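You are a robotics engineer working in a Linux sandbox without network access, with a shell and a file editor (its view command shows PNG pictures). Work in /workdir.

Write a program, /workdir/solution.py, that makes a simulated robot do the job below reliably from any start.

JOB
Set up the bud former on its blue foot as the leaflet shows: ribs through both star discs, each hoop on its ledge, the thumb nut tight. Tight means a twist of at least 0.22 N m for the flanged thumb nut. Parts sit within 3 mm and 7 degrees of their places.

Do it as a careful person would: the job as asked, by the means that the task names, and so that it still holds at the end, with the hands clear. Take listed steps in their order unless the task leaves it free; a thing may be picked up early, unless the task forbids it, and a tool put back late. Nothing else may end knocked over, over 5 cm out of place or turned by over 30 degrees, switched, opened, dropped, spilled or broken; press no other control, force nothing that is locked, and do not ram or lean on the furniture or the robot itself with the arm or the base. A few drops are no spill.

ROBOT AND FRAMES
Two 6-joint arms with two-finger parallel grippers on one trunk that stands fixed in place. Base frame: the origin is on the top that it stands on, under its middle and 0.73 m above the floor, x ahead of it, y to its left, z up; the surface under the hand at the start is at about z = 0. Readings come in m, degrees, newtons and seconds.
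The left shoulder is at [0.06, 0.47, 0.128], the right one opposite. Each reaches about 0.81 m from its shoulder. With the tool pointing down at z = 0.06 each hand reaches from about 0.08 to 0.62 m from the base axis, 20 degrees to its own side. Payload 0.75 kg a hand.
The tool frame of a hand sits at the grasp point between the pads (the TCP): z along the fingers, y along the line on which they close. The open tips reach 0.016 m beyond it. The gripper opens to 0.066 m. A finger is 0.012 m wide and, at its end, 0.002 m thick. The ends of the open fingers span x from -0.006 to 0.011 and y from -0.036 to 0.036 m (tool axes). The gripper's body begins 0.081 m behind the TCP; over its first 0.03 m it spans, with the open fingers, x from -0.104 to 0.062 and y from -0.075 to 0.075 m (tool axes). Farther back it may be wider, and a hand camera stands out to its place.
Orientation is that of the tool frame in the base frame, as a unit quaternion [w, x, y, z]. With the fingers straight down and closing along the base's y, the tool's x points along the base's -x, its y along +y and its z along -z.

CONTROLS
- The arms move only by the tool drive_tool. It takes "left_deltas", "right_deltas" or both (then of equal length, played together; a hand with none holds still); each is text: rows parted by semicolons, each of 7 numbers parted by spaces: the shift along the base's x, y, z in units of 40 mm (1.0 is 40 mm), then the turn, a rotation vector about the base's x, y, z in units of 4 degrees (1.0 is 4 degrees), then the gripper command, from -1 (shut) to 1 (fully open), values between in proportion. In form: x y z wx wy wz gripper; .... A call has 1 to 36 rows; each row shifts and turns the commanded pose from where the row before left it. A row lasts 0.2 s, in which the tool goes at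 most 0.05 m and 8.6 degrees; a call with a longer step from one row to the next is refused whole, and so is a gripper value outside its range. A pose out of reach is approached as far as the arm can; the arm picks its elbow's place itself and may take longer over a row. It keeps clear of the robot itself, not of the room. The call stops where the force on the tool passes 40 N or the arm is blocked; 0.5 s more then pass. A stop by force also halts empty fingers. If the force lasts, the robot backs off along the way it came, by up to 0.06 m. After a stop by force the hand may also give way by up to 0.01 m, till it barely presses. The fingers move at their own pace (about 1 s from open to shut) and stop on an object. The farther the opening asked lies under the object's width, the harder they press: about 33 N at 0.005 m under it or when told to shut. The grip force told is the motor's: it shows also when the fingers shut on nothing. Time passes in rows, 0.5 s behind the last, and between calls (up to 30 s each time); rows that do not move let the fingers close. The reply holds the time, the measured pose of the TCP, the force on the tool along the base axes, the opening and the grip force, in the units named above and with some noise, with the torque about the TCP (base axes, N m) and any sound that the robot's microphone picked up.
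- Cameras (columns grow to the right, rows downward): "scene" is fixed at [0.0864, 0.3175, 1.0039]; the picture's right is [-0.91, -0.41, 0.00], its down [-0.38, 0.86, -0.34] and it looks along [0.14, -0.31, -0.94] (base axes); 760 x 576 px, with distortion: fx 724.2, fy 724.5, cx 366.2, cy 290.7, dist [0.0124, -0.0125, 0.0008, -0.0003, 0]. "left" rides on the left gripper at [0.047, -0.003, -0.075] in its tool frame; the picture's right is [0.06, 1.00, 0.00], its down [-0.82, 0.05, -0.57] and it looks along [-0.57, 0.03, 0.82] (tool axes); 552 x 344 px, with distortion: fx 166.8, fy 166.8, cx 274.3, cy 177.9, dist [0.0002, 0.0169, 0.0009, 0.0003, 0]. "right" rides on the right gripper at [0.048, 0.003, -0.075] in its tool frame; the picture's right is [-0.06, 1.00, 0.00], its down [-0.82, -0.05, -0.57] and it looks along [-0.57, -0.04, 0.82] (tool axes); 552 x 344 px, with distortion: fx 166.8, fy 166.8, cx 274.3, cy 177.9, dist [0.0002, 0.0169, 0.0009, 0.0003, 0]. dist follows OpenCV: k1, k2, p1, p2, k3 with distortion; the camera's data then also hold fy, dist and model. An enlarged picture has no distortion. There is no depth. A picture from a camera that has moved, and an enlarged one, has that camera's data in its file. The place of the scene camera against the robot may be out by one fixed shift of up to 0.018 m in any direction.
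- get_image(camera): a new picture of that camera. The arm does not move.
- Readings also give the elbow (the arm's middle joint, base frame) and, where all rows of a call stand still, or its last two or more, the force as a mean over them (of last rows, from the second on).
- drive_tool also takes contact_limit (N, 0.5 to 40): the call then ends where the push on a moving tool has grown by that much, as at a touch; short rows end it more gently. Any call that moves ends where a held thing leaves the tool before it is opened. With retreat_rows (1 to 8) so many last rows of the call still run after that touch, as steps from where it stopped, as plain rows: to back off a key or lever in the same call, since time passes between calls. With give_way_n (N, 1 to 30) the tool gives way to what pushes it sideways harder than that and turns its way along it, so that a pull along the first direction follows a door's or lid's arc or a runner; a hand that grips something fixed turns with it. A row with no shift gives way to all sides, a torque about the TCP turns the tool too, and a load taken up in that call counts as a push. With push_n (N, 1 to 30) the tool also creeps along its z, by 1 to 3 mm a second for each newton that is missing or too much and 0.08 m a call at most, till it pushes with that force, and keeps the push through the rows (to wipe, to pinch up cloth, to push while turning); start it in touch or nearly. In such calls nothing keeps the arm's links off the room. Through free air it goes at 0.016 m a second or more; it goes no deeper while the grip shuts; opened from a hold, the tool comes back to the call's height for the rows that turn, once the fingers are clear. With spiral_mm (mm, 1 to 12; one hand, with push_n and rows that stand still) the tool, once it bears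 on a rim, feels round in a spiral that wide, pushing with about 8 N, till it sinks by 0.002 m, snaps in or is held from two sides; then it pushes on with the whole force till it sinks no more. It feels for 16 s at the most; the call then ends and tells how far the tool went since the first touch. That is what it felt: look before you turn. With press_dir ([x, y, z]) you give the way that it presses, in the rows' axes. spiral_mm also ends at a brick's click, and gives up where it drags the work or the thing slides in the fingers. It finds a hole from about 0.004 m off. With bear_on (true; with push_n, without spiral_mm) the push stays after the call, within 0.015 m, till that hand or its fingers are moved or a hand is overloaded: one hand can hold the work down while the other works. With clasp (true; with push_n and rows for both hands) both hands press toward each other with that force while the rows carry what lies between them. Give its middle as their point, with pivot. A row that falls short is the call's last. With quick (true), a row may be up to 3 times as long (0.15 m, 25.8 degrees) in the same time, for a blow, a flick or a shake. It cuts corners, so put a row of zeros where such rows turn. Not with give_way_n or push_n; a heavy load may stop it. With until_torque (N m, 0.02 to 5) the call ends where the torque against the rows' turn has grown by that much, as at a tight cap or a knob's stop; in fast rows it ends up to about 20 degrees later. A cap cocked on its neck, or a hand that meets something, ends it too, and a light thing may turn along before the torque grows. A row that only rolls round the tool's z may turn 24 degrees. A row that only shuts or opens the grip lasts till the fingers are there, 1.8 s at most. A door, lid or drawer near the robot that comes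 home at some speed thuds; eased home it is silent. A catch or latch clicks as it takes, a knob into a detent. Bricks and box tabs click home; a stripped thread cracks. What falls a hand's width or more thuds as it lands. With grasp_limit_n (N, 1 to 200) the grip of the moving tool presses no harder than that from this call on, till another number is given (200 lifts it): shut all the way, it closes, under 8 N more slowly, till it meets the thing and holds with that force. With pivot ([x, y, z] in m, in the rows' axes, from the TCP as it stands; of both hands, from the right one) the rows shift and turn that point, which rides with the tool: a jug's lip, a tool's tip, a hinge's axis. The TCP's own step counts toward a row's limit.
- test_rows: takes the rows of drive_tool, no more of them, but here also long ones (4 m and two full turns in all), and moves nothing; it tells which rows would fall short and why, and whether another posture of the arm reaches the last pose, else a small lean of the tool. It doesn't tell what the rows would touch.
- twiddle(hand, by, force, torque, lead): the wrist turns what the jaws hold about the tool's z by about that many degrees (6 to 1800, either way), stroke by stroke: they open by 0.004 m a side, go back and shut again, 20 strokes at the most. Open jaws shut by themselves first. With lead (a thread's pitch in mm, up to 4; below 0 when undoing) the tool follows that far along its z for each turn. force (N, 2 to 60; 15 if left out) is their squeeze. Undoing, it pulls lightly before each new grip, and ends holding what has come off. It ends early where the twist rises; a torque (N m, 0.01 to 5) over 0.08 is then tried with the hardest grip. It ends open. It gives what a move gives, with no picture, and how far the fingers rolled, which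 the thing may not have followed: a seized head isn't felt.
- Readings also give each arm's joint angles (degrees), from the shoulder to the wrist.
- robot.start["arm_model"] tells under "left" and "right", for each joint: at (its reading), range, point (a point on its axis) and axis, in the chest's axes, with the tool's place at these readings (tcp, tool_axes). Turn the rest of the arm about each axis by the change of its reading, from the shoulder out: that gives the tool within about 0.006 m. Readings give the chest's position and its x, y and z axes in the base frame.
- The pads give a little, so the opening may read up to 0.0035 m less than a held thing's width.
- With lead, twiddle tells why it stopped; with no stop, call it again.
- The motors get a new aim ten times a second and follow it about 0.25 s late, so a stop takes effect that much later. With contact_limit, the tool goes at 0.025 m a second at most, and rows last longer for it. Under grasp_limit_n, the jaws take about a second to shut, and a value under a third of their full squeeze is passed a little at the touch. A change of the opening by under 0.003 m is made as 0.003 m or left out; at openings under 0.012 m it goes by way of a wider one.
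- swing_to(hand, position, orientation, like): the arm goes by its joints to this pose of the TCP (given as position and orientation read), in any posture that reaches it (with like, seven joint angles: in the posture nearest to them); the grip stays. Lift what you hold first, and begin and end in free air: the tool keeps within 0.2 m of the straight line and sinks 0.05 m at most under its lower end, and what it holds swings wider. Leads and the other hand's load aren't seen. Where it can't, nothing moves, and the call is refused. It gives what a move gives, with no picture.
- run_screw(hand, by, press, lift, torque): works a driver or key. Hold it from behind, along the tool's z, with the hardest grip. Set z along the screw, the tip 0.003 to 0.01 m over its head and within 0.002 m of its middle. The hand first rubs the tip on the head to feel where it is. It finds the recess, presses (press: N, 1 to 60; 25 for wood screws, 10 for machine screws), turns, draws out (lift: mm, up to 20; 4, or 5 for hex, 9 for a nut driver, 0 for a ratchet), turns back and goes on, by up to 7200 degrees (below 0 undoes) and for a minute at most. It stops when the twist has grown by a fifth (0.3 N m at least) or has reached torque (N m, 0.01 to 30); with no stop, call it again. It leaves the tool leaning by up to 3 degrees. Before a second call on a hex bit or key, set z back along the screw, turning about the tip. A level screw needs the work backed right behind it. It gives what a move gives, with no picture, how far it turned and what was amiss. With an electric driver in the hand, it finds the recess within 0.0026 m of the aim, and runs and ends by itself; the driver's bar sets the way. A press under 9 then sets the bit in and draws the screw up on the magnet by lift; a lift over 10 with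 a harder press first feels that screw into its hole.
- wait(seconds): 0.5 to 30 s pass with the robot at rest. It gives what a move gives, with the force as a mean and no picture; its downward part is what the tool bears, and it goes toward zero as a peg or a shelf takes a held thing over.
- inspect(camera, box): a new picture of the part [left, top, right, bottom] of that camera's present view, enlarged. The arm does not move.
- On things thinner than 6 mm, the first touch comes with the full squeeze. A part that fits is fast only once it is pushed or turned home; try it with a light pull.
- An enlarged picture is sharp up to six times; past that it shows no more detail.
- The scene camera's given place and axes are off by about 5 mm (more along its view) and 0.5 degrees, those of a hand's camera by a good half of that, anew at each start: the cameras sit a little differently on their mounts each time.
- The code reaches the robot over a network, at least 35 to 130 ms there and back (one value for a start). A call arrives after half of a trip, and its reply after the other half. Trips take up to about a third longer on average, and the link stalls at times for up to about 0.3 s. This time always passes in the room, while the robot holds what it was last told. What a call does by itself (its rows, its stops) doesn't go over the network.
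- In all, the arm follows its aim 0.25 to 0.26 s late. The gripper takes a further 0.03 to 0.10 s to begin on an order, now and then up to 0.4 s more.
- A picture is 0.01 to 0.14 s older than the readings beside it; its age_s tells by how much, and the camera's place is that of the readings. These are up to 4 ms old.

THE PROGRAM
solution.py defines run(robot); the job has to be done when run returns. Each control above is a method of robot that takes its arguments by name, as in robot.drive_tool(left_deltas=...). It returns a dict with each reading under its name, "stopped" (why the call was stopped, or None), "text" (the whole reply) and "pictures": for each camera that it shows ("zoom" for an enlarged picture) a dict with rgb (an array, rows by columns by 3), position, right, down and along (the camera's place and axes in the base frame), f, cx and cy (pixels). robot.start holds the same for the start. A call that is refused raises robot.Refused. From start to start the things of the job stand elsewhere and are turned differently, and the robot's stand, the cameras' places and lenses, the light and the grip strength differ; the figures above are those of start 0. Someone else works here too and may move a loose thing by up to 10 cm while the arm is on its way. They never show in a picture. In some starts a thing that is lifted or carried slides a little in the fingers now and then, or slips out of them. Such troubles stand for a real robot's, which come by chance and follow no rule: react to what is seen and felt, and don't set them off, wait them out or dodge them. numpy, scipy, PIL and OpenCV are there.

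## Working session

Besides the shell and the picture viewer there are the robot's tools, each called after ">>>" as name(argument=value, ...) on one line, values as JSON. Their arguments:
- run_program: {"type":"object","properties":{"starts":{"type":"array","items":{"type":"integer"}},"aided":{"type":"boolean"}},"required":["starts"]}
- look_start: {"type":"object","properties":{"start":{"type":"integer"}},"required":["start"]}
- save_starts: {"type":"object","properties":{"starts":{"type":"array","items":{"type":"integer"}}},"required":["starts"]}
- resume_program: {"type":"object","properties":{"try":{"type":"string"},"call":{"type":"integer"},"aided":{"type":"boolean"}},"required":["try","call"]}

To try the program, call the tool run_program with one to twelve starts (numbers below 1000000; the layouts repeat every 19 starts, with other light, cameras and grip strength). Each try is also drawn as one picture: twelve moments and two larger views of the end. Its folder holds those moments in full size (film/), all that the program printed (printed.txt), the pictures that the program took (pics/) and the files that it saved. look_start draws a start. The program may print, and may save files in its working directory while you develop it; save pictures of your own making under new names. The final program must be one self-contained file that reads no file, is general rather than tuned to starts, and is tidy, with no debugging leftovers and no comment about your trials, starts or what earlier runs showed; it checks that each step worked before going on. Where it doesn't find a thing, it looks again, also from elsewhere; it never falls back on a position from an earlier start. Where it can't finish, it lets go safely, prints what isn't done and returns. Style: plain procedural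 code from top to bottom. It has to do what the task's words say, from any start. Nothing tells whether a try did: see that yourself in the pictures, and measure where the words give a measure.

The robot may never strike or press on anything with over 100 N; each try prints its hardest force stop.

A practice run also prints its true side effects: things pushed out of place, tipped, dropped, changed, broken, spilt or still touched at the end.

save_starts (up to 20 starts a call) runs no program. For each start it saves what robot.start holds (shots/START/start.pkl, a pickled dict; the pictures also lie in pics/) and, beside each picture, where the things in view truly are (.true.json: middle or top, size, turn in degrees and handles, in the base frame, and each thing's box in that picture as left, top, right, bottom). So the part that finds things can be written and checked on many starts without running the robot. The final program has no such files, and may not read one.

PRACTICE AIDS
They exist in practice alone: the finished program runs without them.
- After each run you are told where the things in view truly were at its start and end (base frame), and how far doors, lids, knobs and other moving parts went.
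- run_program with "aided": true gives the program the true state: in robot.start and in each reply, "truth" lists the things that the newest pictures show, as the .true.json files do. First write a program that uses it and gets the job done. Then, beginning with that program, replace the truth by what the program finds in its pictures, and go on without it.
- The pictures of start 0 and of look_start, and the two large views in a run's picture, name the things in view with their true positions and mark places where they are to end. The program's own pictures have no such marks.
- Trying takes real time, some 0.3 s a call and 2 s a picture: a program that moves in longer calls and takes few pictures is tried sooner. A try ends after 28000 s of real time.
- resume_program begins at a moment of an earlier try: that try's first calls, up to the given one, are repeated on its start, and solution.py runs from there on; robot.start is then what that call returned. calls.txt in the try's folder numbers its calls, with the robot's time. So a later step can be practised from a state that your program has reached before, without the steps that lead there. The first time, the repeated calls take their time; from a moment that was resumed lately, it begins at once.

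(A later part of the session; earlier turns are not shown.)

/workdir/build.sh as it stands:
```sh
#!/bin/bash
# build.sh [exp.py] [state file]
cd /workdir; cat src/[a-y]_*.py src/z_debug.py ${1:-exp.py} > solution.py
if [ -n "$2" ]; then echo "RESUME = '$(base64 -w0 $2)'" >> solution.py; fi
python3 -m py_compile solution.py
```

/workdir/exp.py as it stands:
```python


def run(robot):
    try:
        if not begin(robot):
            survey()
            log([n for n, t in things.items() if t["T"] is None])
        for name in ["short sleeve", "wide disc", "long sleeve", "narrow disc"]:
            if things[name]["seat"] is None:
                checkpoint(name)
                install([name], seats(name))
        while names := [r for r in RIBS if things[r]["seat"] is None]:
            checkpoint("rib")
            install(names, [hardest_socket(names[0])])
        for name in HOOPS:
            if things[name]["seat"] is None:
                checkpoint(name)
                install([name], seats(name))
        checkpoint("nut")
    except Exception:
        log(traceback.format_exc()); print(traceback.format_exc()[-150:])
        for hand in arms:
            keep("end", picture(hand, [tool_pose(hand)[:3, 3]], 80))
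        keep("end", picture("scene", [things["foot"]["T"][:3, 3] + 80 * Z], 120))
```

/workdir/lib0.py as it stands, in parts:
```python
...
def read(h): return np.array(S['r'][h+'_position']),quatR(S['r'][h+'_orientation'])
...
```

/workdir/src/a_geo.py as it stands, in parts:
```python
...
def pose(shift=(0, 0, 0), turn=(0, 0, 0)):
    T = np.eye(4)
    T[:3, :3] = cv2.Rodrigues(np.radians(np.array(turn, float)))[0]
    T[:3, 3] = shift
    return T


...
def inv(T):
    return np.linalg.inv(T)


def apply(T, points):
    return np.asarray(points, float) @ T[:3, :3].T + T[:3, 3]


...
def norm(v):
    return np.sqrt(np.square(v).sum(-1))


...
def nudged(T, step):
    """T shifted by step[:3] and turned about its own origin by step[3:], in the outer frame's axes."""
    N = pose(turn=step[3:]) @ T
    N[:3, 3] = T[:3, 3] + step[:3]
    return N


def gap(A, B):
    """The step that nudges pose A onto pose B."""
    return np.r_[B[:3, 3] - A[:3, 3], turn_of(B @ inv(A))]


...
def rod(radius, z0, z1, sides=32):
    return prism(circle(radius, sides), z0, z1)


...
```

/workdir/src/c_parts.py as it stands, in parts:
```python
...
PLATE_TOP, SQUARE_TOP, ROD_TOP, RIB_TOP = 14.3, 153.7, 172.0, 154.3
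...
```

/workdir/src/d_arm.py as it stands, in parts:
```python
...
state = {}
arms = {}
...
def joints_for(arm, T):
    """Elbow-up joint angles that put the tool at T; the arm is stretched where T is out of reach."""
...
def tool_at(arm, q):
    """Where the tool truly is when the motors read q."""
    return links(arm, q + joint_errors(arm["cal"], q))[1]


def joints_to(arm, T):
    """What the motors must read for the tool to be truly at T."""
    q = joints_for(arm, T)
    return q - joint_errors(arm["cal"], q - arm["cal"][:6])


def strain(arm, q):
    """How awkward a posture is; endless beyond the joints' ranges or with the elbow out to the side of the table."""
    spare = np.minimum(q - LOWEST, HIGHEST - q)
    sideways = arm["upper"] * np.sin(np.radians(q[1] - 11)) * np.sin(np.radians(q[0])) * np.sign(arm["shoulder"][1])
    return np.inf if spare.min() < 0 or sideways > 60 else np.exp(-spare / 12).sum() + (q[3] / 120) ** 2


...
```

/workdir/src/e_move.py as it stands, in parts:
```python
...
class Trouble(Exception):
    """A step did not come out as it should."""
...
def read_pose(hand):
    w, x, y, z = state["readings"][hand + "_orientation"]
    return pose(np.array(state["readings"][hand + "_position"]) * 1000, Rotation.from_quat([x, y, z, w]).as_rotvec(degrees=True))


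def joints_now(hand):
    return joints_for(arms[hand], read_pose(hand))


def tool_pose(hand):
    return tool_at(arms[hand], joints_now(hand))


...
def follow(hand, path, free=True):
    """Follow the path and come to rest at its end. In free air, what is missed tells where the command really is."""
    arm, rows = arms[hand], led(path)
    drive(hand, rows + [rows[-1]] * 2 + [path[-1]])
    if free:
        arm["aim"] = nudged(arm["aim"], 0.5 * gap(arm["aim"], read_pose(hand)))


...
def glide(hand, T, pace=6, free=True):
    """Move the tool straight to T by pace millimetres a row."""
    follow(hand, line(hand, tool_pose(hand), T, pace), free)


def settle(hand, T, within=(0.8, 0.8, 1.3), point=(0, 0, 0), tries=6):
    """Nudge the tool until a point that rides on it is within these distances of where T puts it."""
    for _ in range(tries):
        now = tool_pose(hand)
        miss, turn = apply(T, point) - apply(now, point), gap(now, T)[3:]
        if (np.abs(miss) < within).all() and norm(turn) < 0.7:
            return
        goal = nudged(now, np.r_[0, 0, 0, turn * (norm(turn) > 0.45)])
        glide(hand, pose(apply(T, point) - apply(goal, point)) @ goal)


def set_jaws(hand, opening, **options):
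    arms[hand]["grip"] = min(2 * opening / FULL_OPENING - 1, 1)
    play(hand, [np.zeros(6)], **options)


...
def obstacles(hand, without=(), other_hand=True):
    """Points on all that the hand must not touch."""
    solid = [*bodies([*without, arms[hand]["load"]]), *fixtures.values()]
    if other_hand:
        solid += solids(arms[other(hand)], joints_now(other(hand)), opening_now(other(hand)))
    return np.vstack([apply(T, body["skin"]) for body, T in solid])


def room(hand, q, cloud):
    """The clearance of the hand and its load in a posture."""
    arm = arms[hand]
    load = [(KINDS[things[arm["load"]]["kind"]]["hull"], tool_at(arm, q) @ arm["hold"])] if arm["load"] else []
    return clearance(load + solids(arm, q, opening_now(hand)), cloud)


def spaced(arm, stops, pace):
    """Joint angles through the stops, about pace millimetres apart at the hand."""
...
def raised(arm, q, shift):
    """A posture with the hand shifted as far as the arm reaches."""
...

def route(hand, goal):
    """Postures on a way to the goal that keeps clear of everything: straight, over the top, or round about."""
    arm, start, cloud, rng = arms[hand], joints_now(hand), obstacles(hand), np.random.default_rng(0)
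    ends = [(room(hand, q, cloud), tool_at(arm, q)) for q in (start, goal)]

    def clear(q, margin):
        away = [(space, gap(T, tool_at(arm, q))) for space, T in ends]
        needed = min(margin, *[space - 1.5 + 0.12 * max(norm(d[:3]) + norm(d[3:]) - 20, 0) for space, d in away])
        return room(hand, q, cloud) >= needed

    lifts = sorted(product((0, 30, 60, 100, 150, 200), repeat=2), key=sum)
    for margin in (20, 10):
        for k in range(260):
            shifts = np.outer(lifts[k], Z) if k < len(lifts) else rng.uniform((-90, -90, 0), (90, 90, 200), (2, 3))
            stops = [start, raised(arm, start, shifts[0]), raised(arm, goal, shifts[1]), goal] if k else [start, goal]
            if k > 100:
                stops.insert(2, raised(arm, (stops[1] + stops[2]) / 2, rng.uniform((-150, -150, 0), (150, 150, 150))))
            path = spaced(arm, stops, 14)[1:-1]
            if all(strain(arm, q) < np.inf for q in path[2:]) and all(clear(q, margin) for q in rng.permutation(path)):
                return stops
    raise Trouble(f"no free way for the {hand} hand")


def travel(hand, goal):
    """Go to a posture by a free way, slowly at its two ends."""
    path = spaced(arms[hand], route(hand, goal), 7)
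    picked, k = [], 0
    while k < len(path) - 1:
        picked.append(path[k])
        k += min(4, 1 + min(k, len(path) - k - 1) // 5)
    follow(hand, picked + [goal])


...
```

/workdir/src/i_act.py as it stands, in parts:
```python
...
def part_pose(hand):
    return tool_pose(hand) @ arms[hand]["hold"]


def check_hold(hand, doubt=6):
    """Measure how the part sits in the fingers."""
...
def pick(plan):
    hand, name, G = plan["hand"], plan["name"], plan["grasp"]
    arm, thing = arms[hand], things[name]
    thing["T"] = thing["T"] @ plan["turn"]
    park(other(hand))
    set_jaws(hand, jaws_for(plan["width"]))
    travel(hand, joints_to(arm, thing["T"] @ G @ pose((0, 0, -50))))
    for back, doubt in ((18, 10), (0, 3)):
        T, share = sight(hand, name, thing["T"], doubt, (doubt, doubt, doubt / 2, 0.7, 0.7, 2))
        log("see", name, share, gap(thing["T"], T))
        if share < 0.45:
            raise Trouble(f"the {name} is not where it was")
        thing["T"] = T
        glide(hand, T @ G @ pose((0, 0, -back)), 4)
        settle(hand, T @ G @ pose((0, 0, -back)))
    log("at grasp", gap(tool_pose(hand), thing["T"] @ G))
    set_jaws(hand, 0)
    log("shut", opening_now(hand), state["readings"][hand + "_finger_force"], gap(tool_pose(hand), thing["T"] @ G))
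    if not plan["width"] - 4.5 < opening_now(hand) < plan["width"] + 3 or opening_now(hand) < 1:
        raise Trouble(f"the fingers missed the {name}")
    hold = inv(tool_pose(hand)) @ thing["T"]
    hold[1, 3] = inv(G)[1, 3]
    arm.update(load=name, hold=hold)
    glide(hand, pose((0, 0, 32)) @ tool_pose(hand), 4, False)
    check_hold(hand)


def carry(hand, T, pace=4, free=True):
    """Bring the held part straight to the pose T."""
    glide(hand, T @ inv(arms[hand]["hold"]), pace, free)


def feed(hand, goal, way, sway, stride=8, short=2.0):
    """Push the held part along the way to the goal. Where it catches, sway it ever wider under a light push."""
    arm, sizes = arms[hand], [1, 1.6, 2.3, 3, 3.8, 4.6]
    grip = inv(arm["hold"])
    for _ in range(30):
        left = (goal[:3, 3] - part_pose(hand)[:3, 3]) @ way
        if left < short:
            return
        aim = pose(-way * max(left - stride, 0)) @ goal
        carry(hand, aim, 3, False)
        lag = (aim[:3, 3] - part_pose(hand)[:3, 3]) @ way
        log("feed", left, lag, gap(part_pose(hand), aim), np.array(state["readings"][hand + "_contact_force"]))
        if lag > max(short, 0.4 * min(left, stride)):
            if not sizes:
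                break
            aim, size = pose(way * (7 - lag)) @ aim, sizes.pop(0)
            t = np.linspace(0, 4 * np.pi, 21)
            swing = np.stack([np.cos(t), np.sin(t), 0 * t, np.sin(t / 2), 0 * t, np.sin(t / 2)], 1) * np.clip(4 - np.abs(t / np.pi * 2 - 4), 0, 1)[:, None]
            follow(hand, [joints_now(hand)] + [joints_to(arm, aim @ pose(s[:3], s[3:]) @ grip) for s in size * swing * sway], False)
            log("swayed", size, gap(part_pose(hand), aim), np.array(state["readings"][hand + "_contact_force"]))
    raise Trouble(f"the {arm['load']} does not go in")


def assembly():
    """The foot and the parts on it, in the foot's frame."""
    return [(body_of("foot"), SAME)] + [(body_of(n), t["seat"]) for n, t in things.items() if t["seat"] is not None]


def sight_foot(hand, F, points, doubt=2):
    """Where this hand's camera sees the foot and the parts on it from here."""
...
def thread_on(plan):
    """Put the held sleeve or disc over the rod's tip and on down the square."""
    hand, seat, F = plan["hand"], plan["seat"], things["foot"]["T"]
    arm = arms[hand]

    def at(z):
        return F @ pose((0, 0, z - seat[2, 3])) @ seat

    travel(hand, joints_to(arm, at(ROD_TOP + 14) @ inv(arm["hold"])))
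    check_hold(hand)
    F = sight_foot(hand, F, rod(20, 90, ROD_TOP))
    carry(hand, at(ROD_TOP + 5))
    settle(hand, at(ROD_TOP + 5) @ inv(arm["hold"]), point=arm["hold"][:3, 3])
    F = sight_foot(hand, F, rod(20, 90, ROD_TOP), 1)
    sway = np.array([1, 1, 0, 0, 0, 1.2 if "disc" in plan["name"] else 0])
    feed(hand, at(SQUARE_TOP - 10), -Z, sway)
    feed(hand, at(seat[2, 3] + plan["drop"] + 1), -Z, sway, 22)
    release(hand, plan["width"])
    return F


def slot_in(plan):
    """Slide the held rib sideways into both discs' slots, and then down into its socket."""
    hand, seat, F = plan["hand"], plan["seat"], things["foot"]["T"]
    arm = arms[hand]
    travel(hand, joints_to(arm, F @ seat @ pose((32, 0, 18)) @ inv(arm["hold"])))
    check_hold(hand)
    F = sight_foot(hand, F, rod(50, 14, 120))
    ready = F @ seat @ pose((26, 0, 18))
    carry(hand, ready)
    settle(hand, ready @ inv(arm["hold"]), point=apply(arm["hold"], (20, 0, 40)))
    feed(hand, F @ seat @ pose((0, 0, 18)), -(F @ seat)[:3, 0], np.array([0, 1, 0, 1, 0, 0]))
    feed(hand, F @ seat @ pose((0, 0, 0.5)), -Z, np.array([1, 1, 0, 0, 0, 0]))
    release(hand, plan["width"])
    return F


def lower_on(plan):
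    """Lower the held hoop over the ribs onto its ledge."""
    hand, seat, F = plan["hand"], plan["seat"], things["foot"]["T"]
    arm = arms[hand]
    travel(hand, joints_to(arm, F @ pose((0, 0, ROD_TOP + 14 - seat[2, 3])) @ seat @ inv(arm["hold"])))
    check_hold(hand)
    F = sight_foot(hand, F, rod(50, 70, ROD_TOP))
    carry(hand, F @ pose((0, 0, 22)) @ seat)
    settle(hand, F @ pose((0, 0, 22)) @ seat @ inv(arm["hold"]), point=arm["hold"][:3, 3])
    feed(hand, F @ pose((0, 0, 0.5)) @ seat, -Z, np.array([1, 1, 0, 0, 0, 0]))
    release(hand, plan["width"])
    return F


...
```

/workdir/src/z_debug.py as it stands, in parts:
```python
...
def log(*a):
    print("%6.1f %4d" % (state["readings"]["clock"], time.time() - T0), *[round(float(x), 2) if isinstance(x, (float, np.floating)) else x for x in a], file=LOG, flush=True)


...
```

View /workdir/v/a.png

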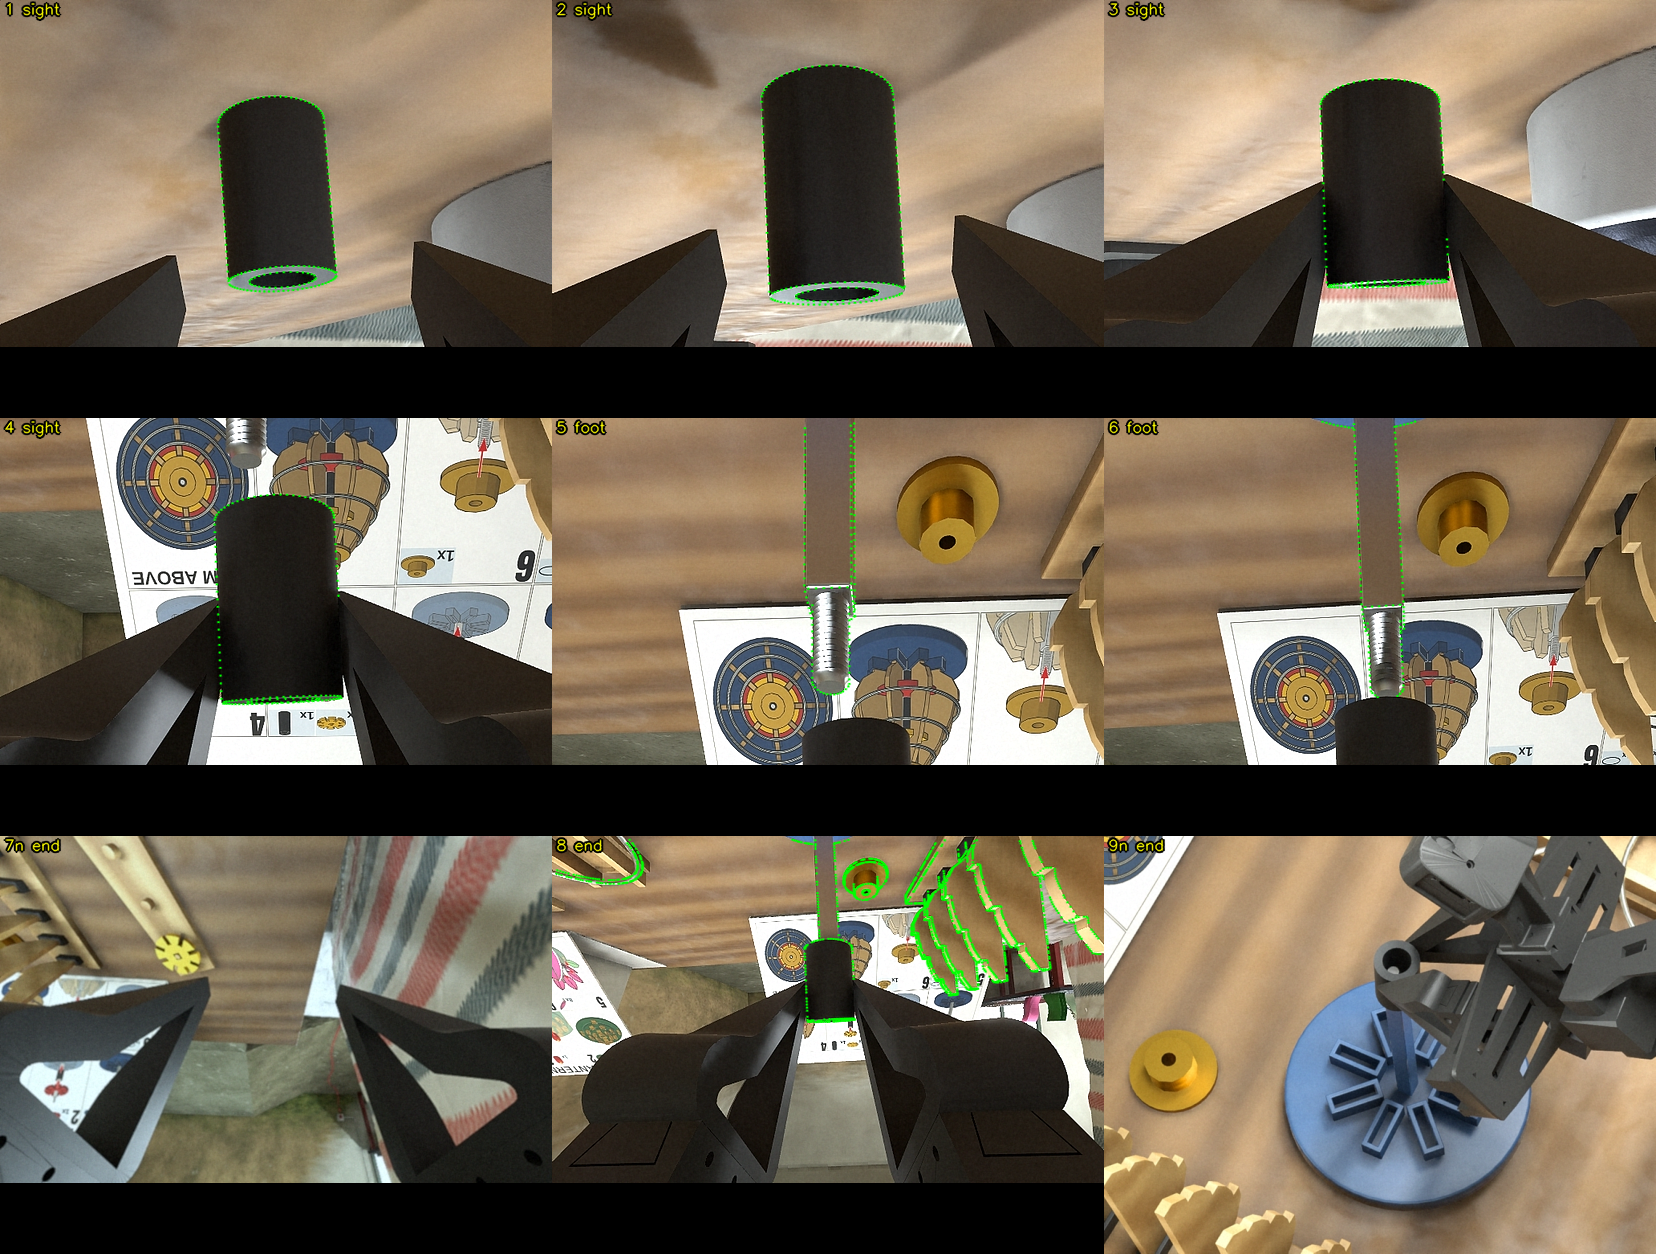

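```bash
cd /workdir && python3 - <<'E'
p='src/e_move.py'; s=open(p).read()
a=s.index("def settle");b=s.index("def set_jaws")
s=s[:a]+'''def land(hand, T, within, way, point=(0, 0, 0)):
    """Glide to T. The joints stick in short moves, so after a miss at the given point of the tool, back off and return."""
    for tries_left in (3, 2, 1, 0):
        glide(hand, T, 3)
        miss = apply(inv(T) @ tool_pose(hand), point) - point
        log("land", miss, gap(T, tool_pose(hand))[3:])
        if (np.abs(miss) < within).all() or not tries_left:
            return
        glide(hand, pose(-9 * way) @ T, 4, False)


'''+s[b:]
s=s.replace('0.5 * gap(arm["aim"], read_pose(hand))','0.6 * gap(arm["aim"], read_pose(hand))')
a=s.index("def route");b=s.index("def travel")
s=s[:a]+'''def route(hand, goal):
    """Postures on a way to the goal that keeps clear of everything. Branches grow from both ends, upward at first."""
    arm, start, cloud, rng = arms[hand], joints_now(hand), obstacles(hand), np.random.default_rng(0)
    ends = [(room(hand, q, cloud), tool_at(arm, q)) for q in (start, goal)]

    def clear(q, margin):
        away = [(space, gap(T, tool_at(arm, q))) for space, T in ends]
        needed = min(margin, *[space - 1.5 + 0.12 * max(norm(d[:3]) + norm(d[3:]) - 20, 0) for space, d in away])
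        return (strain(arm, q) < np.inf or np.abs(q - start).max() < 8) and room(hand, q, cloud) >= needed

    def joined(a, b, margin):
        return all(clear(q, margin) for q in rng.permutation(spaced(arm, [a, b], 12)))

    for margin in (20, 12, 7):
        trees = [[start]], [[goal]]
        for k in range(240):
            tree, branch = trees[k % 2], trees[k % 2][0]
            if k < 12:
                q = raised(arm, branch[0], (0, 0, (0, 30, 60, 100, 150, 200)[k // 2]))
            else:
                branch = tree[rng.integers(len(tree))]
                q = raised(arm, branch[-1], rng.uniform((-70, -70, 0), (70, 70, 110))) + rng.normal(0, (0, 0, 0, 8, 8, 15)) * (k // 2 % 3)
            if joined(branch[-1], q, margin):
                tree.append(branch + [q] * (k > 1))
                for far in sorted(trees[1 - k % 2], key=lambda b: norm(b[-1] - q))[:7]:
                    if joined(q, far[-1], margin):
                        return (tree[-1] + far[::-1])[::-1 if k % 2 else 1]
    raise Trouble(f"no free way for the {hand} hand")


'''+s[b:]
open(p,'w').write(s)
p='src/i_act.py'; s=open(p).read()
s=s.replace('''    for back, doubt in ((18, 10), (0, 3)):''','''    for back, doubt, within in ((18, 10, 3), (0, 3, (1.3, 1.8, 1.8))):''')
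s=s.replace('''        glide(hand, T @ G @ pose((0, 0, -back)), 4)
        settle(hand, T @ G @ pose((0, 0, -back)))
''','''        land(hand, T @ G @ pose((0, 0, -back)), within, (T @ G)[:3, 2], (0, 0, 10))
''').replace('''    log("at grasp", gap(tool_pose(hand), thing["T"] @ G))
''','')
a=s.index("def feed");b=s.index("def assembly")
s=s[:a]+'''def sway_about(hand, T, sway):
    """Circle the held part twice about the pose T, by shifts and turns in its own axes."""
    arm, t = arms[hand], np.linspace(0, 4 * np.pi, 21)
    swing = np.stack([np.cos(t), np.sin(t), 0 * t, np.sin(t / 2), 0 * t, np.sin(t / 2)], 1) * sway
    swing *= np.clip(4 - np.abs(2 * t / np.pi - 4), 0, 1)[:, None]
    follow(hand, [joints_now(hand)] + [joints_to(arm, T @ pose(s[:3], s[3:]) @ inv(arm["hold"])) for s in swing], False)


def feed(hand, goal, way, sway, stride=8, short=2.0):
    """Push the held part along the way to the goal. Where it catches, sway it ever wider under a light push."""
    size, last, caught = 0.4, np.inf, np.inf
    for _ in range(40):
        left = (goal[:3, 3] - part_pose(hand)[:3, 3]) @ way
        log("feed", left, gap(part_pose(hand), goal), np.array(state["readings"][hand + "_contact_force"]))
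        if left < short:
            return
        if last - left > 1.5:
            carry(hand, pose(way * min(stride - left, 3)) @ goal, 3, False)
        elif size < 4.5 or caught - left > 4:
            size, caught = 1.2 if caught - left > 4 else size + 0.8, left
            log("sway", size)
            sway_about(hand, pose(way * (8 - left)) @ goal, size * sway)
        else:
            break
        last = left
    raise Trouble(f"the {arms[hand]['load']} does not go in")


'''+s[b:]
s=s.replace('''    carry(hand, at(ROD_TOP + 5))
    settle(hand, at(ROD_TOP + 5) @ inv(arm["hold"]), point=arm["hold"][:3, 3])
    F = sight_foot(hand, F, rod(20, 90, ROD_TOP), 1)
''','''    land(hand, at(ROD_TOP + 4) @ inv(arm["hold"]), 1.5, -Z, arm["hold"][:3, 3])
''')
s=s.replace('''    carry(hand, ready)
    settle(hand, ready @ inv(arm["hold"]), point=apply(arm["hold"], (20, 0, 40)))
''','''    land(hand, ready @ inv(arm["hold"]), (2.5, 1, 2.5), -ready[:3, 0], apply(arm["hold"], (20, 0, 25)))
''').replace("pose((32, 0, 18))","pose((36, 0, 18))")
s=s.replace('''    carry(hand, F @ pose((0, 0, 22)) @ seat)
    settle(hand, F @ pose((0, 0, 22)) @ seat @ inv(arm["hold"]), point=arm["hold"][:3, 3])
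''','''    land(hand, F @ pose((0, 0, 26)) @ seat @ inv(arm["hold"]), 1.5, -Z, arm["hold"][:3, 3])
''')
open(p,'w').write(s)
p='src/h_plan.py'; s=open(p).read()
s=s.replace("((32, 0, 18)","((36, 0, 18)")
open(p,'w').write(s)
E
./build.sh; time python3 dry.py runs/012_start0/state_*.pkl; ./build.sh exp.py runs/012_start0/state_56.pkl
```

```text
 157.7    9 PLAN short sleeve right 2.31 24 lean 50.0 drop 16 0.0
 215.7   13 PLAN wide disc left 2.19 54.39 lean 30.0 drop 0 -90.0
 278.3   25 PLAN long sleeve left 0.95 24 lean 30.0 drop 0 -90.0
 329.3   27 PLAN narrow disc left 0.66 58.05 lean 20.0 drop 0 180.0
 375.5   29 PLAN rib 6 left 4.57 6 lean 30.0 drop 0 0.0
 416.7   30 PLAN rib 3 left 2.87 6 lean 20.0 drop 0 45.0
 464.1   32 PLAN rib 4 left 2.57 6 lean 20.0 drop 0 90.0
 514.1   34 PLAN rib 1 right 1.53 6 lean 30.0 drop 0 -45.0
 567.1   36 PLAN rib 2 left 1.57 6 lean 20.0 drop 0 135.0
 618.5   38 PLAN rib 5 left 2.06 6 lean 20.0 drop 0 180.0
 663.1   40 PLAN rib 8 right 2.62 6 lean 50.0 drop 0 -90.0
 715.3   42 PLAN rib 7 right 5.89 6 lean 60.0 drop 0 -135.0
 757.7   47 PLAN large hoop right 2.38 4 lean 33.0 drop 0 -157.5
 808.5   50 PLAN middle hoop right 3.37 4 lean 24.0 drop 0 112.5
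 849.9   52 PLAN small hoop right 4.63 4 lean 33.0 drop 0 112.5

real	0m55.292s
user	0m57.278s
sys	0m0.200s
```

>>> resume_program(try="012_start0", call=56)

```text
start 0: the program ran to its end; ended at 367 s after 79 calls; force stops 0; side effects: none; picture: runs/014_start0/film.png
truly, at the start (base frame, m): plywood rib middle [0.228, 0.115, 0.082], turned -93.0 degrees; plywood rib middle [0.264, 0.113, 0.082], turned -93.0 degrees; plywood rib middle [0.3, 0.112, 0.082], turned -93.0 degrees; plywood rib middle [0.336, 0.11, 0.082], turned -93.0 degrees; plywood rib middle [0.372, 0.108, 0.082], turned -93.0 degrees; plywood rib middle [0.408, 0.107, 0.082], turned -93.0 degrees; plywood rib middle [0.444, 0.105, 0.082], turned -93.0 degrees; plywood rib middle [0.48, 0.103, 0.082], turned -93.0 degrees; short sleeve middle [0.127, 0.013, 0.018], turned 45.0 degrees; wide star disc middle [0.259, 0.253, 0.028], turned -162.0 degrees; long sleeve middle [0.144, 0.294, 0.026], turned -108.0 degrees; narrow star disc middle [0.454, 0.316, 0.028], turned -162.0 degrees; large former hoop middle [0.192, -0.232, 0.03], turned 176.0 degrees; middle former hoop middle [0.35, -0.244, 0.03], turned 176.0 degrees; small former hoop middle [0.192, -0.232, 0.03], turned 176.0 degrees; flanged thumb nut middle [0.458, 0.016, 0.01], turned 96.0 degrees
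truly, at the end (base frame, m): plywood rib middle [0.228, 0.115, 0.082], turned -93.0 degrees; plywood rib middle [0.264, 0.113, 0.082], turned -93.0 degrees; plywood rib middle [0.3, 0.112, 0.082], turned -93.0 degrees; plywood rib middle [0.336, 0.11, 0.082], turned -93.0 degrees; plywood rib middle [0.372, 0.108, 0.082], turned -93.0 degrees; plywood rib middle [0.408, 0.107, 0.082], turned -93.0 degrees; plywood rib middle [0.444, 0.105, 0.082], turned -93.0 degrees; plywood rib middle [0.48, 0.103, 0.082], turned -93.0 degrees; short sleeve middle [0.32, -0.031, 0.034], turned -72.0 degrees; wide star disc middle [0.32, -0.03, 0.056], turned -1.0 degrees; long sleeve middle [0.144, 0.294, 0.026], turned -108.0 degrees; narrow star disc middle [0.454, 0.316, 0.028], turned -162.0 degrees; large former hoop middle [0.192, -0.232, 0.03], turned 176.0 degrees; middle former hoop middle [0.35, -0.244, 0.03], turned 176.0 degrees; small former hoop middle [0.192, -0.232, 0.03], turned 176.0 degrees; flanged thumb nut middle [0.458, 0.016, 0.01], turned 96.0 degrees
run_path>.Trouble: the left hand was stopped: stopped in row 10 (left hand): the held thing left the tool; the commanded pose is now the measured one
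```

```bash
cd /workdir && cat > lg.sh <<'E'
#!/bin/bash
# lg.sh run start [from [to]] : compact log
grep -v -E " pic |^  |Traceback|CHECKPOINT| cal | cand " runs/$(printf %03d $1)_start$2/log.txt | awk -v a=${3:-0} -v b=${4:-99999} '$1>=a && $1<=b {$1=int($1); $2=""; print}' | sed -E 's/(\.[0-9])[0-9]([] ])/\1\2/g; s/(\.[0-9])[0-9]([] ])/\1\2/g; s/\[ /[/g; s/ \]/]/g; s/ +/ /g' | cut -c1-170
E
chmod +x lg.sh; ./lg.sh 14 0; grep " pic " runs/014_start0/log.txt | awk '{printf "%s:%s ",$4,$5}'
```

```text
157 PLAN short sleeve right 2.3 24 lean 50.0 drop 16 0.0
177 see short sleeve 0.9 [0.6 0.8 1.5 0.6 0.0 -0.8]
180 land [2.5 1.6 2.8] [-0.2 0.3 -0.1]
180 see short sleeve 0.9 [-0.0 -0. 0.1 0.0 -0.0 -0.0]
183 land [1.3 0.5 0.5] [-0.2 0.2 0.1]
187 land [0.7 0.6 1.1] [-0.0 -0. 0.0]
188 shut 22.7 33.2 [0.7 0.4 1.5 0.1 0.1 -0.1]
191 hold 0.9 [0.2 0.3 0.1 -0.0 0.2 -0.0] 22.7
202 hold 0.9 [-0.4 0.5 0.9 0.1 -0.2 -0.0] 22.7
202 foot 0.8 [-1.6 -0.9 1.2 -0.2 -0.0 0.1]
204 land [0.8 1.3 3.0] [-1.3 -0.0 -0.1]
208 land [-1.0 0.1 -0.7] [-0.2 -0.1 -0.2]
208 feed 33.5 [-0.0 -0.3 -33.5 0.2 0.1 0.2] [0.8 0.3 -2.2]
210 feed 25.3 [0.5 0.4 -25.3 0.0 -0.1 0.2] [1.7 6.9 1.]
212 feed 20.1 [0.7 0.5 -20.1 -0.1 0.0 0.2] [0.1 -6.7 -2.5]
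214 feed 13.6 [1.0 0.2 -13.6 -0.0 -0.1 -0.0] [-1.4 -7.3 -3.5]
216 feed 7.6 [0.7 0.2 -7.6 -0.0 -0.0 -0.] [-2. -5.9 -2.7]
217 feed 3.9 [-0.3 0.0 -3.9 -0.4 0.1 0.2] [3.6 9.3 4.]
219 feed 0.8 [-0.5 -0.0 -0.8 -0.3 0.2 -0.2] [2. -2.1 -2.8]
219 feed 113.2 [-0.3 -0.5 -113.2 -0.3 0.2 -0.2] [2. -2.1 -2.8]
222 feed 97.7 [-1.0 -0.1 -97.7 -0.7 0.2 -0.2] [3.2 -0.5 -2.2]
225 feed 81.8 [-1.3 -0.6 -81.8 -0.2 0.6 -0.7] [2.6 3.4 -1.]
228 feed 66.8 [-1.0 -0.7 -66.8 -0.4 0.5 -0.8] [3.4 -2. -1.6]
231 feed 51.2 [-1.1 -0.7 -51.2 -0.6 0.4 -0.6] [2.8 -0.5 -2.7]
233 feed 33.5 [-0.5 -0.7 -33.5 -0.1 0.3 -0.7] [4. 2.9 -2.]
236 feed 20.9 [-0.7 -0.9 -20.9 -0.6 0.3 -0.9] [3.1 -1.4 -1.7]
239 feed 7.5 [-0.3 -1.1 -7.5 -1.0 0.6 -0.7] [3.7 8.6 0.9]
241 feed 6.0 [-0.5 -1.0 -6.0 -0.7 0.4 -0.7] [1.3 2.5 1.3]
241 sway 1.2
247 feed 4.4 [-0.3 -0.6 -4.4 -0.4 0.3 -0.9] [3.6 2.4 -1.7]
249 feed 4.5 [-0.3 -0.8 -4.5 -0.6 0.2 -0.4] [2.8 6.9 0.1]
249 sway 2.0
254 feed 3.0 [-0.6 -0.7 -3.0 -0.4 0.5 -0.5] [4.3 4.9 0.]
256 feed 2.8 [-0.6 -0.7 -2.8 -0.4 0.5 -0.5] [2.6 8.9 -0.3]
256 sway 2.8
261 feed -0.2 [-0.2 -0.6 0.2 -0.5 0.1 -1.2] [3.4 6.5 -2.2]
267 SET short sleeve 0.9 [-0.4 0.6 0.4 -0.0 0.5 0.6]
267 PLAN wide disc left 2.1 54.3 lean 30.0 drop 0 -90.0
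286 see wide disc 0.9 [0.9 0.3 0.8 -0.0 0.2 -0.0]
290 land [-0.0 1.6 1.9] [0.3 0.0 -0.2]
290 see wide disc 0.9 [0.0 -0.2 -0.2 0.0 0.0 -0.]
293 land [0.6 -0.7 0.5] [0.0 -0.0 -0.1]
294 shut 52.5 32.9 [0.1 0.4 0.1 0.0 0.0 -0.0]
298 hold 0.9 [0.3 -0.3 0.2 -0.9 0.0 1.8] 52.5
309 hold 0.9 [0.2 1.6 -0.0 0.1 -0.1 0.2] 52.5
309 foot 0.7 [-0.2 -0.7 -0.5 -0.2 -0.1 -0.1]
312 land [-4.5 0.1 9.0] [1.4 0.7 -0.0]
316 land [-3.3 -0.8 6.4] [0.9 0.3 0.3]
320 land [0.7 0.3 -1.2] [0.0 -0.0 0.2]
320 feed 33.7 [-0.0 0.1 -33.7 -0.0 0.0 -0.2] [0. 5. -5.2]
322 feed 27.8 [-0.1 1.1 -27.8 0.3 0.0 0.1] [3.2 -16. 3.]
324 feed 19.9 [-0.2 0.1 -19.9 -0.1 0.0 0.1] [0.6 -1.1 -3.]
326 feed 11.8 [0.6 1.0 -11.8 0.1 -0.0 0.2] [2.9 -14.3 1.2]
327 feed 0.4 [0.5 -1.1 -0.4 -0.5 -0.1 0.3] [0.4 1.5 -5.5]
327 feed 92.8 [0.7 -1.5 -92.8 -0.5 -0.1 0.3] [0.4 1.5 -5.5]
330 feed 75.6 [0.4 -1.7 -75.6 0.1 0.1 0.1] [-0.9 4.1 -2.8]
333 feed 63.2 [0.6 -1.2 -63.2 0.7 0.1 0.0] [-1.7 5.9 -0.9]
336 feed 49.7 [0.9 -1.3 -49.7 0.8 0.1 0.4] [-0.6 1.5 -1.1]
339 feed 40.4 [0.4 -1.2 -40.4 0.8 0.1 0.4] [-1. 3.2 -0.7]
342 feed 31.1 [1.0 -1.2 -31.1 0.8 0.1 0.3] [-0.8 -2.8 0.5]
344 feed 23.6 [0.8 -1.2 -23.6 1.0 0.3 0.5] [-2.8 13.2 -2.]
347 feed 15.2 [0.5 -0.5 -15.2 1.2 0.2 0.1] [1.1 -3.1 -0.2]
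350 feed 8.8 [0.6 -1.3 -8.8 0.6 0.2 0.3] [-0.3 3.3 -1.9]
352 feed 8.6 [0.5 -1.2 -8.6 0.8 0.2 0.2] [0.1 -2. -0.9]
352 sway 1.2
357 feed 10.3 [0.5 -1.8 -10.3 0.6 -0.1 0.1] [-1.3 6.5 -3.7]
357 sway 2.0
363 feed 10.7 [1.0 -2.3 -10.7 0.7 -0.2 0.0] [2.6 -7.7 -0.1]
363 sway 2.8
1:sight 2:sight 3:sight 4:sight 5:foot 6:sight 7:sight 8:sight 9:sight 10:sight 11:foot 12:end 13:end 14:end 
```

```bash
cd /workdir && python3 - <<'E'
p='src/i_act.py'; s=open(p).read()
s=s.replace('''    feed(hand, at(seat[2, 3] + plan["drop"] + 1), -Z, sway, 22)
''','''    lowest = seat[2, 3] + max(plan["drop"], 12)
    for z in np.linspace(SQUARE_TOP - 10, lowest, int((SQUARE_TOP - lowest) / 20) + 1)[1:]:
        carry(hand, at(z), 3, False)
        log("down", gap(part_pose(hand), at(z)))
        if part_pose(hand)[2, 3] - z > 11:
            break
    check_hold(hand)
''')
open(p,'w').write(s)
p='src/z_debug.py'; s=open(p).read()
s+='''

_play, _follow = play, follow


def play(hand, steps, **options):
    arm = arms[hand]
    arm.setdefault("true", read_pose(hand))
    for s in steps:
        arm["true"] = nudged(arm["true"], s)
    try:
        _play(hand, steps, **options)
    except Trouble:
        arm["true"] = read_pose(hand)
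        raise


def follow(hand, path, free=True):
    arm, before = arms[hand], joints_now(hand)
    _follow(hand, path, free)
    with open("moves.pkl", "ab") as f:
        pickle.dump(dict(hand=hand, path=np.array(path), before=before, after=joints_now(hand), true=joints_for(arm, arm["true"]), free=free, load=arm["load"],
                         clock=state["readings"]["clock"], force=state["readings"][hand + "_contact_force"], torque=state["readings"][hand + "_torque"]), f)
'''
open(p,'w').write(s)
E
./build.sh; python3 dry.py runs/012_start0/state_*.pkl | grep -v PLAN
```

```text
(no output)
```

>>> run_program(starts=[0,2,8,1])

```text
start 0: the program ran to its end; ended at 751 s after 301 calls; force stops 0; side effects: former rib is still touched; picture: runs/015_start0/film.png
truly, at the start (base frame, m): plywood rib middle [0.228, 0.115, 0.082], turned -93.0 degrees; plywood rib middle [0.264, 0.113, 0.082], turned -93.0 degrees; plywood rib middle [0.3, 0.112, 0.082], turned -93.0 degrees; plywood rib middle [0.336, 0.11, 0.082], turned -93.0 degrees; plywood rib middle [0.372, 0.108, 0.082], turned -93.0 degrees; plywood rib middle [0.408, 0.107, 0.082], turned -93.0 degrees; plywood rib middle [0.444, 0.105, 0.082], turned -93.0 degrees; plywood rib middle [0.48, 0.103, 0.082], turned -93.0 degrees; short sleeve middle [0.127, 0.013, 0.018], turned 45.0 degrees; wide star disc middle [0.259, 0.253, 0.028], turned -162.0 degrees; long sleeve middle [0.144, 0.294, 0.026], turned -108.0 degrees; narrow star disc middle [0.454, 0.316, 0.028], turned -162.0 degrees; large former hoop middle [0.192, -0.232, 0.03], turned 176.0 degrees; middle former hoop middle [0.35, -0.244, 0.03], turned 176.0 degrees; small former hoop middle [0.192, -0.232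, 0.03], turned 176.0 degrees; flanged thumb nut middle [0.458, 0.016, 0.01], turned 96.0 degrees
truly, at the end (base frame, m): plywood rib middle [0.354, 0.0, 0.086], turned 43.0 degrees; plywood rib middle [0.264, 0.112, 0.082], turned -92.0 degrees; plywood rib middle [0.323, 0.025, 0.09], turned 90.0 degrees; plywood rib middle [0.336, 0.109, 0.082], turned -92.0 degrees; plywood rib middle [0.372, 0.107, 0.082], turned -92.0 degrees; plywood rib middle [0.459, -0.082, 0.003], turned 68.0 degrees; plywood rib middle [0.444, 0.104, 0.082], turned -92.0 degrees; plywood rib middle [0.48, 0.103, 0.082], turned -92.0 degrees; wide star disc middle [0.32, -0.031, 0.056], turned -2.0 degrees; long sleeve middle [0.321, -0.031, 0.086], turned -39.0 degrees; narrow star disc middle [0.32, -0.031, 0.116], turned 86.0 degrees; large former hoop middle [0.192, -0.232, 0.03], turned 176.0 degrees; middle former hoop middle [0.35, -0.244, 0.03], turned 176.0 degrees; small former hoop middle [0.192, -0.232, 0.03], turned 176.0 degrees; flanged thumb nut middle [0.458, 0.016, 0.01], turned 96.0 degrees; former foot middle [0.32, -0.031, 0.086], turned -90.0 degrees
^
  File "solution.py", line 1150, in feed
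    raise Trouble(f"the {arms[hand]['load']} does not go in")
<run_path>.Trouble: the rib 3 does not go in

start 2: the program ran to its end; ended at 554 s after 217 calls; force stops 0; side effects: former rib is still touched; picture: runs/015_start2/film.png
truly, at the start (base frame, m): plywood rib middle [0.129, 0.134, 0.082], turned -92.0 degrees; plywood rib middle [0.165, 0.133, 0.082], turned -92.0 degrees; plywood rib middle [0.201, 0.132, 0.082], turned -92.0 degrees; plywood rib middle [0.237, 0.131, 0.082], turned -92.0 degrees; plywood rib middle [0.273, 0.13, 0.082], turned -92.0 degrees; plywood rib middle [0.309, 0.129, 0.082], turned -92.0 degrees; plywood rib middle [0.345, 0.128, 0.082], turned -92.0 degrees; plywood rib middle [0.381, 0.127, 0.082], turned -92.0 degrees; short sleeve middle [0.233, 0.332, 0.018], turned -118.0 degrees; wide star disc middle [0.278, 0.245, 0.028], turned -179.0 degrees; long sleeve middle [0.453, 0.047, 0.026], turned 33.0 degrees; narrow star disc middle [0.483, 0.25, 0.028], turned -179.0 degrees; large former hoop middle [0.284, -0.223, 0.03], turned 176.0 degrees; middle former hoop middle [0.441, -0.233, 0.03], turned 176.0 degrees; small former hoop middle [0.284, -0.223, 0.03], turned 176.0 degrees; flanged thumb nut middle [0.454, -0.048, 0.01], turned -89.0 degrees
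truly, at the end (base frame, m): plywood rib middle [0.129, 0.134, 0.082], turned -92.0 degrees; plywood rib middle [0.165, 0.133, 0.082], turned -92.0 degrees; plywood rib middle [0.201, 0.132, 0.082], turned -92.0 degrees; plywood rib middle [0.237, 0.131, 0.082], turned -92.0 degrees; plywood rib middle [0.273, 0.131, 0.082], turned -92.0 degrees; plywood rib middle [0.308, 0.13, 0.082], turned -92.0 degrees; plywood rib middle [0.344, 0.129, 0.082], turned -92.0 degrees; plywood rib middle [0.366, -0.031, 0.099], turned -2.0 degrees; wide star disc middle [0.319, -0.03, 0.056], turned -3.0 degrees; long sleeve middle [0.319, -0.029, 0.086], turned 49.0 degrees; narrow star disc middle [0.319, -0.03, 0.116], turned 178.0 degrees; large former hoop middle [0.284, -0.223, 0.03], turned 176.0 degrees; middle former hoop middle [0.441, -0.233, 0.03], turned 176.0 degrees; small former hoop middle [0.284, -0.223, 0.03], turned 176.0 degrees; flanged thumb nut middle [0.454, -0.048, 0.01], turned -89.0 degrees; former foot middle [0.319, -0.03, 0.086], turned -90.0 degrees
^
  File "solution.py", line 1150, in feed
    raise Trouble(f"the {arms[hand]['load']} does not go in")
<run_path>.Trouble: the rib 8 does not go in

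start 8: the program ran to its end; ended at 201 s after 65 calls; force stops 0; side effects: none; picture: runs/015_start8/film.png
truly, at the start (base frame, m): plywood rib middle [0.159, 0.105, 0.082], turned -90.0 degrees; plywood rib middle [0.195, 0.105, 0.082], turned -90.0 degrees; plywood rib middle [0.231, 0.106, 0.082], turned -90.0 degrees; plywood rib middle [0.267, 0.106, 0.082], turned -90.0 degrees; plywood rib middle [0.303, 0.106, 0.082], turned -90.0 degrees; plywood rib middle [0.339, 0.106, 0.082], turned -90.0 degrees; plywood rib middle [0.375, 0.106, 0.082], turned -90.0 degrees; plywood rib middle [0.411, 0.106, 0.082], turned -90.0 degrees; short sleeve middle [0.149, 0.255, 0.018], turned 105.0 degrees; wide star disc middle [0.238, 0.252, 0.028], turned 177.0 degrees; long sleeve middle [0.321, 0.324, 0.026], turned 136.0 degrees; narrow star disc middle [0.443, 0.243, 0.028], turned 177.0 degrees; large former hoop middle [0.239, -0.212, 0.03], turned 171.0 degrees; middle former hoop middle [0.395, -0.236, 0.03], turned 171.0 degrees; small former hoop middle [0.239, -0.212, 0.03], turned 171.0 degrees; flanged thumb nut middle [0.101, -0.003, 0.01], turned -76.0 degrees
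truly, at the end (base frame, m): plywood rib middle [0.159, 0.105, 0.082], turned -90.0 degrees; plywood rib middle [0.195, 0.105, 0.082], turned -90.0 degrees; plywood rib middle [0.231, 0.106, 0.082], turned -90.0 degrees; plywood rib middle [0.267, 0.106, 0.082], turned -90.0 degrees; plywood rib middle [0.303, 0.106, 0.082], turned -90.0 degrees; plywood rib middle [0.339, 0.106, 0.082], turned -90.0 degrees; plywood rib middle [0.375, 0.106, 0.082], turned -90.0 degrees; plywood rib middle [0.411, 0.106, 0.082], turned -90.0 degrees; wide star disc middle [0.238, 0.252, 0.028], turned 177.0 degrees; long sleeve middle [0.321, 0.324, 0.026], turned 136.0 degrees; narrow star disc middle [0.443, 0.243, 0.028], turned 177.0 degrees; large former hoop middle [0.239, -0.212, 0.03], turned 171.0 degrees; middle former hoop middle [0.395, -0.236, 0.03], turned 171.0 degrees; small former hoop middle [0.239, -0.212, 0.03], turned 171.0 degrees; flanged thumb nut middle [0.101, -0.003, 0.01], turned -76.0 degrees; pink petal middle [0.382, -0.495, 0.057], turned 0.0 degrees
 File "solution.py", line 1106, in pick
    raise Trouble(f"the {name} is not where it was")
<run_path>.Trouble: the short sleeve is not where it was

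start 1: the program ran to its end; ended at 430 s after 173 calls; force stops 0; side effects: former narrow is still touched; picture: runs/015_start1/film.png
truly, at the start (base frame, m): plywood rib middle [0.076, 0.09, 0.082], turned -85.0 degrees; plywood rib middle [0.112, 0.094, 0.082], turned -85.0 degrees; plywood rib middle [0.148, 0.097, 0.082], turned -85.0 degrees; plywood rib middle [0.184, 0.101, 0.082], turned -85.0 degrees; plywood rib middle [0.22, 0.104, 0.082], turned -85.0 degrees; plywood rib middle [0.256, 0.107, 0.082], turned -85.0 degrees; plywood rib middle [0.291, 0.111, 0.082], turned -85.0 degrees; plywood rib middle [0.327, 0.114, 0.082], turned -85.0 degrees; short sleeve middle [0.215, 0.022, 0.018], turned 87.0 degrees; wide star disc middle [0.252, 0.26, 0.028], turned -177.0 degrees; long sleeve middle [0.459, 0.056, 0.026], turned -118.0 degrees; narrow star disc middle [0.456, 0.27, 0.028], turned -177.0 degrees; large former hoop middle [0.218, -0.23, 0.03], turned 180.0 degrees; middle former hoop middle [0.376, -0.232, 0.03], turned 180.0 degrees; small former hoop middle [0.218, -0.23, 0.03], turned 180.0 degrees; flanged thumb nut middle [0.122, -0.029, 0.01], turned 88.0 degrees
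truly, at the end (base frame, m): plywood rib middle [0.076, 0.09, 0.082], turned -85.0 degrees; plywood rib middle [0.112, 0.094, 0.082], turned -85.0 degrees; plywood rib middle [0.148, 0.097, 0.082], turned -85.0 degrees; plywood rib middle [0.184, 0.101, 0.082], turned -85.0 degrees; plywood rib middle [0.22, 0.104, 0.082], turned -85.0 degrees; plywood rib middle [0.256, 0.107, 0.082], turned -85.0 degrees; plywood rib middle [0.291, 0.111, 0.082], turned -85.0 degrees; plywood rib middle [0.327, 0.114, 0.082], turned -85.0 degrees; short sleeve middle [0.32, -0.03, 0.034], turned 44.0 degrees; wide star disc middle [0.32, -0.03, 0.056], turned -1.0 degrees; long sleeve middle [0.319, -0.03, 0.086], turned -132.0 degrees; narrow star disc middle [0.461, 0.272, 0.028], turned -154.0 degrees; large former hoop middle [0.218, -0.23, 0.03], turned 180.0 degrees; middle former hoop middle [0.376, -0.232, 0.03], turned 180.0 degrees; small former hoop middle [0.218, -0.23, 0.03], turned 180.0 degrees; flanged thumb nut middle [0.122, -0.029, 0.01], turned 88.0 degrees
^
  File "solution.py", line 1112, in pick
    raise Trouble(f"the fingers missed the {name}")
<run_path>.Trouble: the fingers missed the narrow disc
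```

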